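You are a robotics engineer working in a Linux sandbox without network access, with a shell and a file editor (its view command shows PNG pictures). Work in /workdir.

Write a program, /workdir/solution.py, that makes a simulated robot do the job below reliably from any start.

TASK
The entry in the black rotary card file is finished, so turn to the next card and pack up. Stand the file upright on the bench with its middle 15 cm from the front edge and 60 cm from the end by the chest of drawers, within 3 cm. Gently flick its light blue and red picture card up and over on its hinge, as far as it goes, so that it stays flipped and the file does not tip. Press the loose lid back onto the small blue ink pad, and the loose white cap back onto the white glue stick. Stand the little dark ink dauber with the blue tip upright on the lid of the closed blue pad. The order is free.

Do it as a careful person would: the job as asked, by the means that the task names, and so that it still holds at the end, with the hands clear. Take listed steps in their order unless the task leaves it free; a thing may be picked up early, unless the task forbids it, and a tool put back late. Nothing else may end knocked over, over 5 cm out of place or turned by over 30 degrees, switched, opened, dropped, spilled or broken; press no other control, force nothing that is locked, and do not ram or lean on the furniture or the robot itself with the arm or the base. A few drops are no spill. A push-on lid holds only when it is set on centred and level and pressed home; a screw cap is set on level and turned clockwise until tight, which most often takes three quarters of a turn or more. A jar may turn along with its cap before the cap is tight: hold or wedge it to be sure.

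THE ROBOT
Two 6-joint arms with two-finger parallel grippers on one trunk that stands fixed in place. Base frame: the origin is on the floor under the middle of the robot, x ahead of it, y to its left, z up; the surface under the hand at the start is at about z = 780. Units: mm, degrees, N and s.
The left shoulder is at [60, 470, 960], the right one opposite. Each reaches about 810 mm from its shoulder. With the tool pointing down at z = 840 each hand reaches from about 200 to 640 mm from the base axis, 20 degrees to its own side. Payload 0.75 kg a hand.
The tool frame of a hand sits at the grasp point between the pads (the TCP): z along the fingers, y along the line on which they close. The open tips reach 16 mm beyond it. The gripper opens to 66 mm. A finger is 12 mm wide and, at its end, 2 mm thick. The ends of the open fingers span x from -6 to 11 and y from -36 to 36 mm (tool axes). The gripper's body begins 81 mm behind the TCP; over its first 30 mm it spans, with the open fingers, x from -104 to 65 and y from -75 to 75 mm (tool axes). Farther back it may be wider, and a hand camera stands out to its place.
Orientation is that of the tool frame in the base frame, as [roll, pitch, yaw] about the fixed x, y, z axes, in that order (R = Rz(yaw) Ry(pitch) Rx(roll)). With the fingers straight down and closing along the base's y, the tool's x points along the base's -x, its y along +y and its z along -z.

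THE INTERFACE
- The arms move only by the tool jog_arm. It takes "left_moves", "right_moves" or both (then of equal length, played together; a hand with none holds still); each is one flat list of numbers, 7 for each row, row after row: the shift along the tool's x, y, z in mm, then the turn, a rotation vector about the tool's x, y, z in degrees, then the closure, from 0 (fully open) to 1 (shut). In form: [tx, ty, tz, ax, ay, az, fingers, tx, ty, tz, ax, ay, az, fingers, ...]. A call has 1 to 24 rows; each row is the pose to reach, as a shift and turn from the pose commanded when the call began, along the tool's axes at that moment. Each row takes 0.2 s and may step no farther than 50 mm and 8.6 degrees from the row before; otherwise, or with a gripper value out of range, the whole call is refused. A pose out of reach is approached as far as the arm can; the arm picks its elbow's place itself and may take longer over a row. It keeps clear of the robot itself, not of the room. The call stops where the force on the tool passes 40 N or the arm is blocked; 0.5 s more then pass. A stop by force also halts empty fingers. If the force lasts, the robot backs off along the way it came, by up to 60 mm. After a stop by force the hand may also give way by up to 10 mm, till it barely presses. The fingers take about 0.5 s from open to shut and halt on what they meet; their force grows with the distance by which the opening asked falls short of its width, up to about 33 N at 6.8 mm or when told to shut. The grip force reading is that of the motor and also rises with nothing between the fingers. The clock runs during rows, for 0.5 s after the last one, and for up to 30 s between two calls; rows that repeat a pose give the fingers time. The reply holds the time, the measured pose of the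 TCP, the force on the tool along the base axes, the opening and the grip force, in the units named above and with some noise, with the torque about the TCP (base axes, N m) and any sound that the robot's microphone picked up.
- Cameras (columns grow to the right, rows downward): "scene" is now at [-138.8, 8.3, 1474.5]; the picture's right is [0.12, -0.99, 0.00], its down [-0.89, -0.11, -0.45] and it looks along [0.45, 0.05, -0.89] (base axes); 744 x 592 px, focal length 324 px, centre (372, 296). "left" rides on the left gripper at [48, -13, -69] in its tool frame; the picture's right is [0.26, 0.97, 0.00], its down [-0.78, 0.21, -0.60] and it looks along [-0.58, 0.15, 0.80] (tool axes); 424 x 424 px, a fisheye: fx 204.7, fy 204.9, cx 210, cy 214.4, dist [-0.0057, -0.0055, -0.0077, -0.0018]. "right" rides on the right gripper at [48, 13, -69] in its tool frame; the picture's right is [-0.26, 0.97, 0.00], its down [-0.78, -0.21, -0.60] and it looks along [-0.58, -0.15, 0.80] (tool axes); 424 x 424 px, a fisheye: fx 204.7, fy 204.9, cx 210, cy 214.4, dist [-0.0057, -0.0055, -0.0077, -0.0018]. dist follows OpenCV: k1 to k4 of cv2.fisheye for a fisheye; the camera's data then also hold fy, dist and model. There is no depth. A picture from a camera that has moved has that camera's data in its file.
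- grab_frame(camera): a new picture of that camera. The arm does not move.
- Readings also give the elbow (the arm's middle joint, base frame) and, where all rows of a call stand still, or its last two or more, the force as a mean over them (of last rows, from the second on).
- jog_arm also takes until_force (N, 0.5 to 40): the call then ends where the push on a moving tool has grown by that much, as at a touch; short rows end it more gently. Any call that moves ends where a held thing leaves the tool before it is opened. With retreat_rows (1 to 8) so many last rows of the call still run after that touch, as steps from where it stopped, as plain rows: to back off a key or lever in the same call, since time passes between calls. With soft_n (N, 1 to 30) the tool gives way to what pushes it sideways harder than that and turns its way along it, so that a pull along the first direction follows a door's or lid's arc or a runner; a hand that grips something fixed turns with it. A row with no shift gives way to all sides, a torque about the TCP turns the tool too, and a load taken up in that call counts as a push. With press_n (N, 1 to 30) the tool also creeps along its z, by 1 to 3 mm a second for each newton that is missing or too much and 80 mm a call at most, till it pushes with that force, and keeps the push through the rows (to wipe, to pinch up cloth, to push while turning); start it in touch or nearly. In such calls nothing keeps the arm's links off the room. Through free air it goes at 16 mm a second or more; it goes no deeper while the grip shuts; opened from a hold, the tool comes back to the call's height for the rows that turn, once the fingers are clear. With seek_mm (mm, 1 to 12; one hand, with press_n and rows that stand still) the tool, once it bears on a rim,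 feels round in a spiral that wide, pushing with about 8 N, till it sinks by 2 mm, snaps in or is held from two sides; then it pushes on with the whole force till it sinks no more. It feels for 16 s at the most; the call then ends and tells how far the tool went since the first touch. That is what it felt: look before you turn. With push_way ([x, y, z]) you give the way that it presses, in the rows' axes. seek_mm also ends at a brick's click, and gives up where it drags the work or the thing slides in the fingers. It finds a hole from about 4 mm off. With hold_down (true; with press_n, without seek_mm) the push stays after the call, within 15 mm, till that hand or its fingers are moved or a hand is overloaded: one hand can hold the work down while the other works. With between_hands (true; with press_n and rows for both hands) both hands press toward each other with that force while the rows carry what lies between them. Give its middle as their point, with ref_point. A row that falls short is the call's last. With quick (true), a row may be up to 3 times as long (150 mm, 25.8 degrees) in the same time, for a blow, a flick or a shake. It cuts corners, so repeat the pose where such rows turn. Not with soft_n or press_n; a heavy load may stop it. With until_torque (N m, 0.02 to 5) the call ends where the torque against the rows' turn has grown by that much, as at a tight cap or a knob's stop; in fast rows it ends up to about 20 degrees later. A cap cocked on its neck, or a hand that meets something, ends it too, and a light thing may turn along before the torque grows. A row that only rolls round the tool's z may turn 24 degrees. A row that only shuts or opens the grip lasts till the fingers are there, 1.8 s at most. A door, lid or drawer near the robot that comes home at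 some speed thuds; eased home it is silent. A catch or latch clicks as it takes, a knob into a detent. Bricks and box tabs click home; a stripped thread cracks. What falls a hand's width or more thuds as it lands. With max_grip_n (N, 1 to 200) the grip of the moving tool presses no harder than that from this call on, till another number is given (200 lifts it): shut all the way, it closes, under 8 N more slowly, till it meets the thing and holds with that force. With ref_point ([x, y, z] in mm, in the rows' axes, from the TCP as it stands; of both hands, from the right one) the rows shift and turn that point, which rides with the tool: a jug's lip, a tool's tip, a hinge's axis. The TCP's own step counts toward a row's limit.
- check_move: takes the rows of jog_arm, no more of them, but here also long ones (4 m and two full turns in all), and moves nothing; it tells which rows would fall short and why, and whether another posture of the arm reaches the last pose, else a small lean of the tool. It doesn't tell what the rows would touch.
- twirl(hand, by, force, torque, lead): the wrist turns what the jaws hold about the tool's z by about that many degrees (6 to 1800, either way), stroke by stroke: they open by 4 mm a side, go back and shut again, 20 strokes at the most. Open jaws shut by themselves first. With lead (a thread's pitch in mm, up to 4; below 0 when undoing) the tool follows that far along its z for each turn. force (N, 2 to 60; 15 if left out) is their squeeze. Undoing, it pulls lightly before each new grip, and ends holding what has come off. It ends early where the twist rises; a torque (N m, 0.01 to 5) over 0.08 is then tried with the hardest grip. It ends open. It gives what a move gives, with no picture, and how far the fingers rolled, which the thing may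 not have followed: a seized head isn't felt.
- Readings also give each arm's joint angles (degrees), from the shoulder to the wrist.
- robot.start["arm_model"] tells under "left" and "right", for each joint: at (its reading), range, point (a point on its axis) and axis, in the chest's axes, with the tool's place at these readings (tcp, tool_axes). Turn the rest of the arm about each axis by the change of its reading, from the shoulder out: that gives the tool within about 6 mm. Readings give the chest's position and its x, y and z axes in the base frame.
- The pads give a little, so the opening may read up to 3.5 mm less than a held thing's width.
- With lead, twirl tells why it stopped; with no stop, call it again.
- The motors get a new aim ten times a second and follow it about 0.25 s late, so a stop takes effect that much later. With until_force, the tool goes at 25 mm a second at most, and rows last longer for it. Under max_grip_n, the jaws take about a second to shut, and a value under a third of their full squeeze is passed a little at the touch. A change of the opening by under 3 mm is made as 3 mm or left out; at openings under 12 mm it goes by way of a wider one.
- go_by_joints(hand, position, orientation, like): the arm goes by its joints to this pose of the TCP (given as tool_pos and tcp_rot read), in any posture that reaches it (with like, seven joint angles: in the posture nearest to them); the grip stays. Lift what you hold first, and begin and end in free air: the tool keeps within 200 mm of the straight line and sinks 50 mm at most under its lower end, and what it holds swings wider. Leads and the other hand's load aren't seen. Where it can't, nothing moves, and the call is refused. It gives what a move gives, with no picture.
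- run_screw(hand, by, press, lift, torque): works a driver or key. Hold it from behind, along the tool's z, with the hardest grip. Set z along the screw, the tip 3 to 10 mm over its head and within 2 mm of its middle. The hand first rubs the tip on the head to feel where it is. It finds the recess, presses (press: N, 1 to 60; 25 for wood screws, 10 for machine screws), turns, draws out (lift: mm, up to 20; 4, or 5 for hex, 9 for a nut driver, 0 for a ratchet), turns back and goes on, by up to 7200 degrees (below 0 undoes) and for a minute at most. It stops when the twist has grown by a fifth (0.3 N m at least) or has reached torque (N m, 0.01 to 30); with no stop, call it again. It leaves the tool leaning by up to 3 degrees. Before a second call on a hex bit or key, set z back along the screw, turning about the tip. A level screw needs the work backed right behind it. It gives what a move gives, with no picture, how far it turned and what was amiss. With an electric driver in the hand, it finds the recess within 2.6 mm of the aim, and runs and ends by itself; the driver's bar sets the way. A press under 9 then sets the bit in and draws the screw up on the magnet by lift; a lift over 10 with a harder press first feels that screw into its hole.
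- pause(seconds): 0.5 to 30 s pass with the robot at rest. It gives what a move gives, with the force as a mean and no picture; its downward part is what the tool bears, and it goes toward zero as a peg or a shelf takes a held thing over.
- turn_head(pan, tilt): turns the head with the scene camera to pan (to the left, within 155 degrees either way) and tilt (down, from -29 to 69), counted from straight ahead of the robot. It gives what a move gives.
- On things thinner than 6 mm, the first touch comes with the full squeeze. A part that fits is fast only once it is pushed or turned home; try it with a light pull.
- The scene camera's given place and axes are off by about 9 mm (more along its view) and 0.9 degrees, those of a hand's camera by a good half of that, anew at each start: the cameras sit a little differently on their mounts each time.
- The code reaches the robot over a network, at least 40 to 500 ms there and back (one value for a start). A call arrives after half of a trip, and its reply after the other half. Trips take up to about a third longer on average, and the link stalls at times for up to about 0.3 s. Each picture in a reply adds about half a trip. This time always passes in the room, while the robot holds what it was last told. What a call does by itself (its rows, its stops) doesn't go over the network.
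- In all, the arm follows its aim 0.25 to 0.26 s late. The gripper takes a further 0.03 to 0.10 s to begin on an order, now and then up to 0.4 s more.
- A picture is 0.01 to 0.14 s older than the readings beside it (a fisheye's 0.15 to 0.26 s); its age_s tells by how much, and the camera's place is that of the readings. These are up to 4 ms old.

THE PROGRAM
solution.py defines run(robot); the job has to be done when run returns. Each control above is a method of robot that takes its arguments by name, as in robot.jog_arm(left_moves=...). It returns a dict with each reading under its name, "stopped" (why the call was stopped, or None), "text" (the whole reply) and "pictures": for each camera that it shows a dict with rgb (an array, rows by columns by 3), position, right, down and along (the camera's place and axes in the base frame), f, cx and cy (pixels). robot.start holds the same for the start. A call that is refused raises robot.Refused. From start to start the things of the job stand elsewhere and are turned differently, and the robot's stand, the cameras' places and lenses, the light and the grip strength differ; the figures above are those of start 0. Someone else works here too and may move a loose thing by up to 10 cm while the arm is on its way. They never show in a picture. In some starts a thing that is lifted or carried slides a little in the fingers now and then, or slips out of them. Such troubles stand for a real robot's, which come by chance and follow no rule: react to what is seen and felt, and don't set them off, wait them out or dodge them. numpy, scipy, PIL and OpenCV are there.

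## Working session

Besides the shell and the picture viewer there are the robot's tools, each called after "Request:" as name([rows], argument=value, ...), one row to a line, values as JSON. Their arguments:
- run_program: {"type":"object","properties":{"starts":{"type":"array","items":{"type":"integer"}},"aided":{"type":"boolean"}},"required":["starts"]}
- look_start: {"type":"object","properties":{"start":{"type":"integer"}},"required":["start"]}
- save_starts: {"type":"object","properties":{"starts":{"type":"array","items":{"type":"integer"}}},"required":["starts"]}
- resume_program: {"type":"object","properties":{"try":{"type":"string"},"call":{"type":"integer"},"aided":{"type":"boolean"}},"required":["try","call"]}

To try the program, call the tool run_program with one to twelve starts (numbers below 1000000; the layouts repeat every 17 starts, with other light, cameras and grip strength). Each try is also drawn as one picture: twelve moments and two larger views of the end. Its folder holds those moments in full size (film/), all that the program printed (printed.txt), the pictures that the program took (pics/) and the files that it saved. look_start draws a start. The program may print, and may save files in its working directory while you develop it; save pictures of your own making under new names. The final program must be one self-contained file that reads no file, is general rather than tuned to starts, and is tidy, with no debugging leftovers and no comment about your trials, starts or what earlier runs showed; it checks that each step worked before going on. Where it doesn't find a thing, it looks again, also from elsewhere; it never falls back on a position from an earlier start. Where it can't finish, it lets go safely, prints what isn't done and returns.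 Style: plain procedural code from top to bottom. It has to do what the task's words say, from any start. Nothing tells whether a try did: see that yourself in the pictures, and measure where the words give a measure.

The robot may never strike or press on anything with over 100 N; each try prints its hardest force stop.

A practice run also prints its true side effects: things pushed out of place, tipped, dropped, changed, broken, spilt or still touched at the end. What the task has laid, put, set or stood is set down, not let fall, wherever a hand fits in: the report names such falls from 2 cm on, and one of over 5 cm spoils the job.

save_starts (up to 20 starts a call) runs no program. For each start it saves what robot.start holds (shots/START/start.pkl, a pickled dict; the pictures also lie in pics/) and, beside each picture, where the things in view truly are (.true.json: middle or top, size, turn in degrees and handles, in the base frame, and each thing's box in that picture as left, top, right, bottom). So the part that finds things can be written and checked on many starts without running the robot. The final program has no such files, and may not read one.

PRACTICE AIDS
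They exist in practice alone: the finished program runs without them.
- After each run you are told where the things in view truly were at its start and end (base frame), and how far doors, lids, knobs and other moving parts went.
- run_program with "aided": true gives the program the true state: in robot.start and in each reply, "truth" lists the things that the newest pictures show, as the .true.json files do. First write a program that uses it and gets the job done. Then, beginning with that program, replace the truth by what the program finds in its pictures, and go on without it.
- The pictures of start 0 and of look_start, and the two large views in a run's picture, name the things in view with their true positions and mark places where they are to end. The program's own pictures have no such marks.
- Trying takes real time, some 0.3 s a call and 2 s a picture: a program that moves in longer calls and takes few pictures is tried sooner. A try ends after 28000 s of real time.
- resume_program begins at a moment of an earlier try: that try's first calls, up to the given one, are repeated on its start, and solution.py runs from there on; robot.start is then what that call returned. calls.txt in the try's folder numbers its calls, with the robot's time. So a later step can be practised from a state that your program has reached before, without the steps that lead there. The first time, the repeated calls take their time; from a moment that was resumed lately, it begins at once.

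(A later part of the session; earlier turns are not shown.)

View /tmp/capcheck.png

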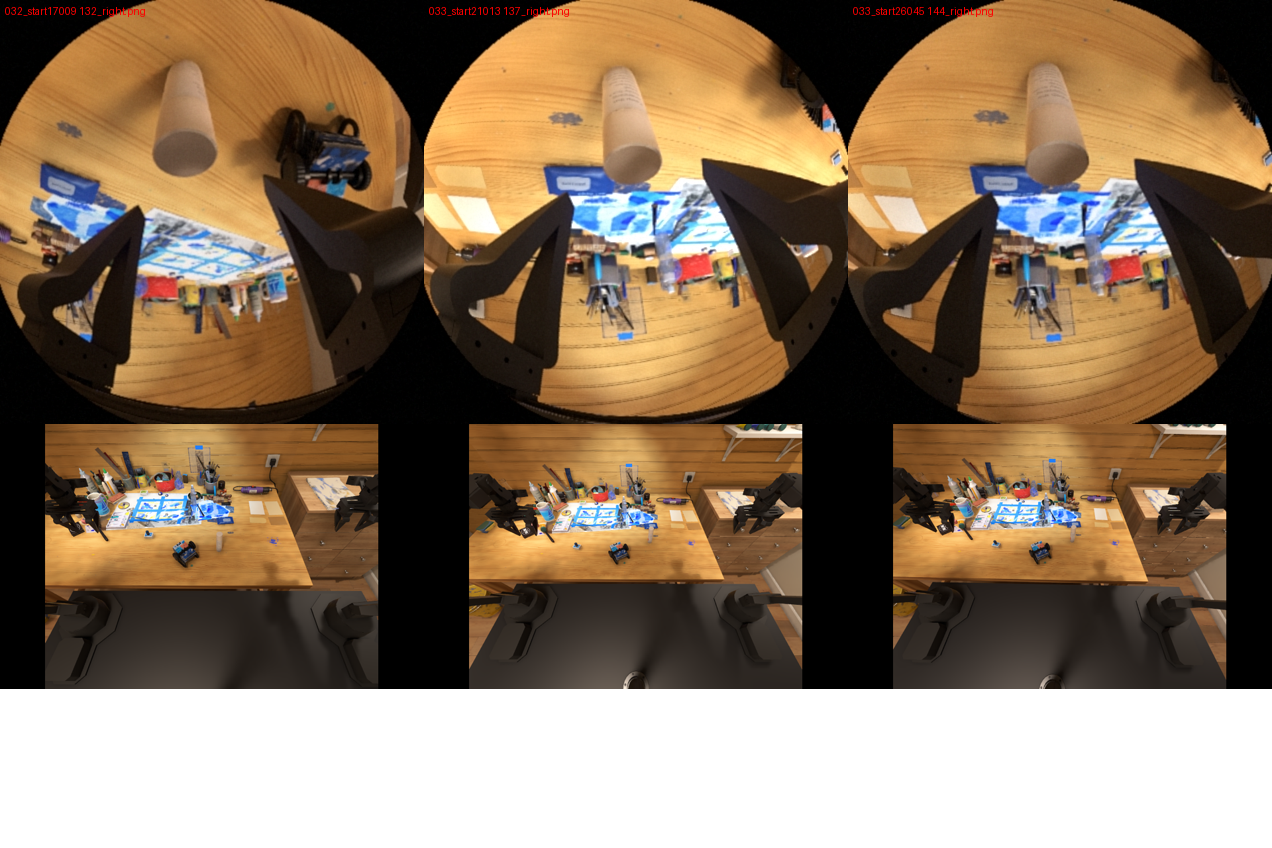

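```bash
cd /workdir && python3 - <<'E'
import glob,json
from PIL import Image, ImageDraw
r='runs/032_start13005'
fs=[f'{r}/pics/{n}.png' for n in ['046_right','048_right','056_right','070_left']]
W=Image.new('RGB',(424*4,424+530),'white')
for i,f in enumerate(fs):
    im=Image.open(f).convert('RGB'); ImageDraw.Draw(im).text((5,5),f.split('/')[-1],fill='red'); W.paste(im,(424*i,0))
ff=sorted(glob.glob(f'{r}/film/*')); print([x.split('/')[-1] for x in ff])
for i,f in enumerate(ff[2:10]):
    im=Image.open(f).convert('RGB'); im.thumbnail((424,424)); ImageDraw.Draw(im).text((5,5),f.split('/')[-1],fill='red'); W.paste(im,(424*(i%4),424+265*(i//4)))
W.save('/tmp/slip.png')
E
ls runs/032_start13005; grep -v "jog_arm$\|grab_frame$" runs/032_start13005/calls.txt | head; sed -n '40,100p' runs/032_start13005/calls.txt | tr '\n' ';'; grep -n "Setback" -B12 -A6 solution.py | head -70
```

```text
['00_0s.png', '01_18s.png', '02_58s.png', '03_110s.png', '04_131s.png', '05_158s.png', '06_178s.png', '07_217s.png', '08_256s.png', '09_302s.png', '10_359s.png', '11_410s.png']
calls.txt
film
film.png
pics
printed.txt
solution.py
1 1.7 s go_by_joints
2 3.4 s go_by_joints
3 4.5 s turn_head
40 121.3 s jog_arm;41 122.7 s jog_arm;42 124.1 s jog_arm;43 125.9 s jog_arm;44 127.3 s jog_arm;45 128.9 s jog_arm;46 129.0 s grab_frame;47 131.2 s jog_arm;48 132.5 s jog_arm;49 134.1 s jog_arm;50 138.9 s jog_arm;51 140.5 s jog_arm;52 147.4 s jog_arm;53 152.9 s jog_arm;54 158.3 s jog_arm;55 159.2 s jog_arm;56 159.3 s grab_frame;57 162.3 s jog_arm;58 162.4 s grab_frame;59 164.2 s jog_arm;60 166.0 s jog_arm;61 167.6 s jog_arm;62 167.7 s grab_frame;63 170.0 s jog_arm;64 171.4 s jog_arm;65 171.5 s grab_frame;66 175.5 s jog_arm;67 175.6 s grab_frame;68 177.5 s jog_arm;69 179.1 s jog_arm;70 180.6 s jog_arm;71 182.0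 s jog_arm;72 183.4 s jog_arm;73 184.8 s jog_arm;74 186.6 s jog_arm;75 188.0 s jog_arm;76 189.6 s jog_arm;77 194.5 s jog_arm;78 196.1 s jog_arm;79 197.8 s jog_arm;80 197.9 s grab_frame;81 204.8 s jog_arm;82 208.8 s jog_arm;83 208.9 s grab_frame;84 211.4 s jog_arm;85 213.2 s jog_arm;86 214.6 s jog_arm;87 214.7 s grab_frame;88 216.7 s jog_arm;89 218.1 s jog_arm;90 219.5 s jog_arm;91 220.9 s jog_arm;92 222.3 s jog_arm;93 223.7 s jog_arm;94 225.9 s jog_arm;95 227.5 s jog_arm;96 229.1 s jog_arm;97 234.6 s jog_arm;98 237.5 s jog_arm;99 239.7 s jog_arm;100 241.5 s jog_arm;21-W = {}
22-
23-
24-class Trouble(Exception):
25-    """A step did not work out."""
26-
27-
28-def attempt(action, *arguments):
29-    """Do something; True if it worked."""
30-    try:
31-        action(*arguments)
32-    except (Trouble, W['robot'].Refused, np.linalg.LinAlgError) as trouble:
33:        print('Setback:', trouble)
34-        return False
35-    return True
36-
37-
38-# ---------------------------------------------------------------- geometry
39-
```

View /tmp/slip.png

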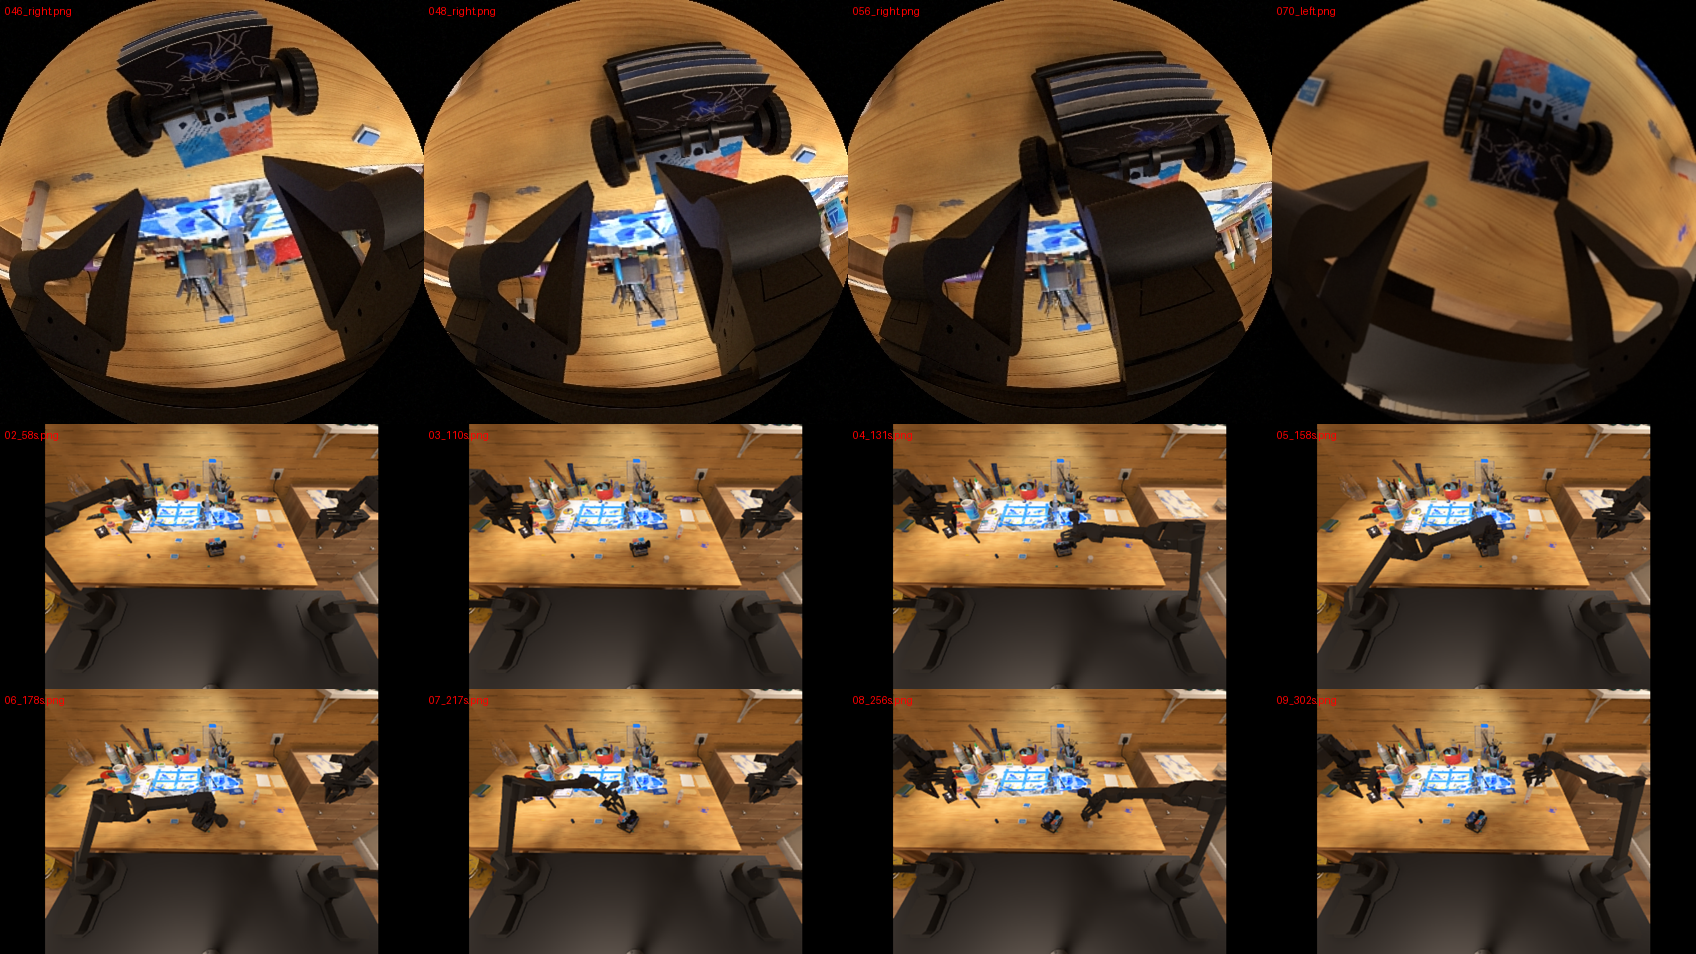

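```bash
cd /workdir && cmp solution.py old/solution_032.py && cmp solution.py runs/033_start26045/solution.py && python3 -m py_compile solution.py && echo ok; grep -nE "open\(|pickle|np\.load|imread|imwrite|\.save\(|truth|exec\(|debug|TODO|trial|start [0-9]|layout" solution.py; grep -n "^import\|^from" solution.py; grep -n "print(" solution.py
```

```text
ok
6:import cv2
7:import numpy as np
8:from scipy.optimize import least_squares
9:from scipy.spatial.transform import Rotation
33:        print('Setback:', trouble)
1648:    print('Not done: ' + '; '.join(STEPS[step][1] for step in STEPS if step in undone) if undone else 'All done.')
```

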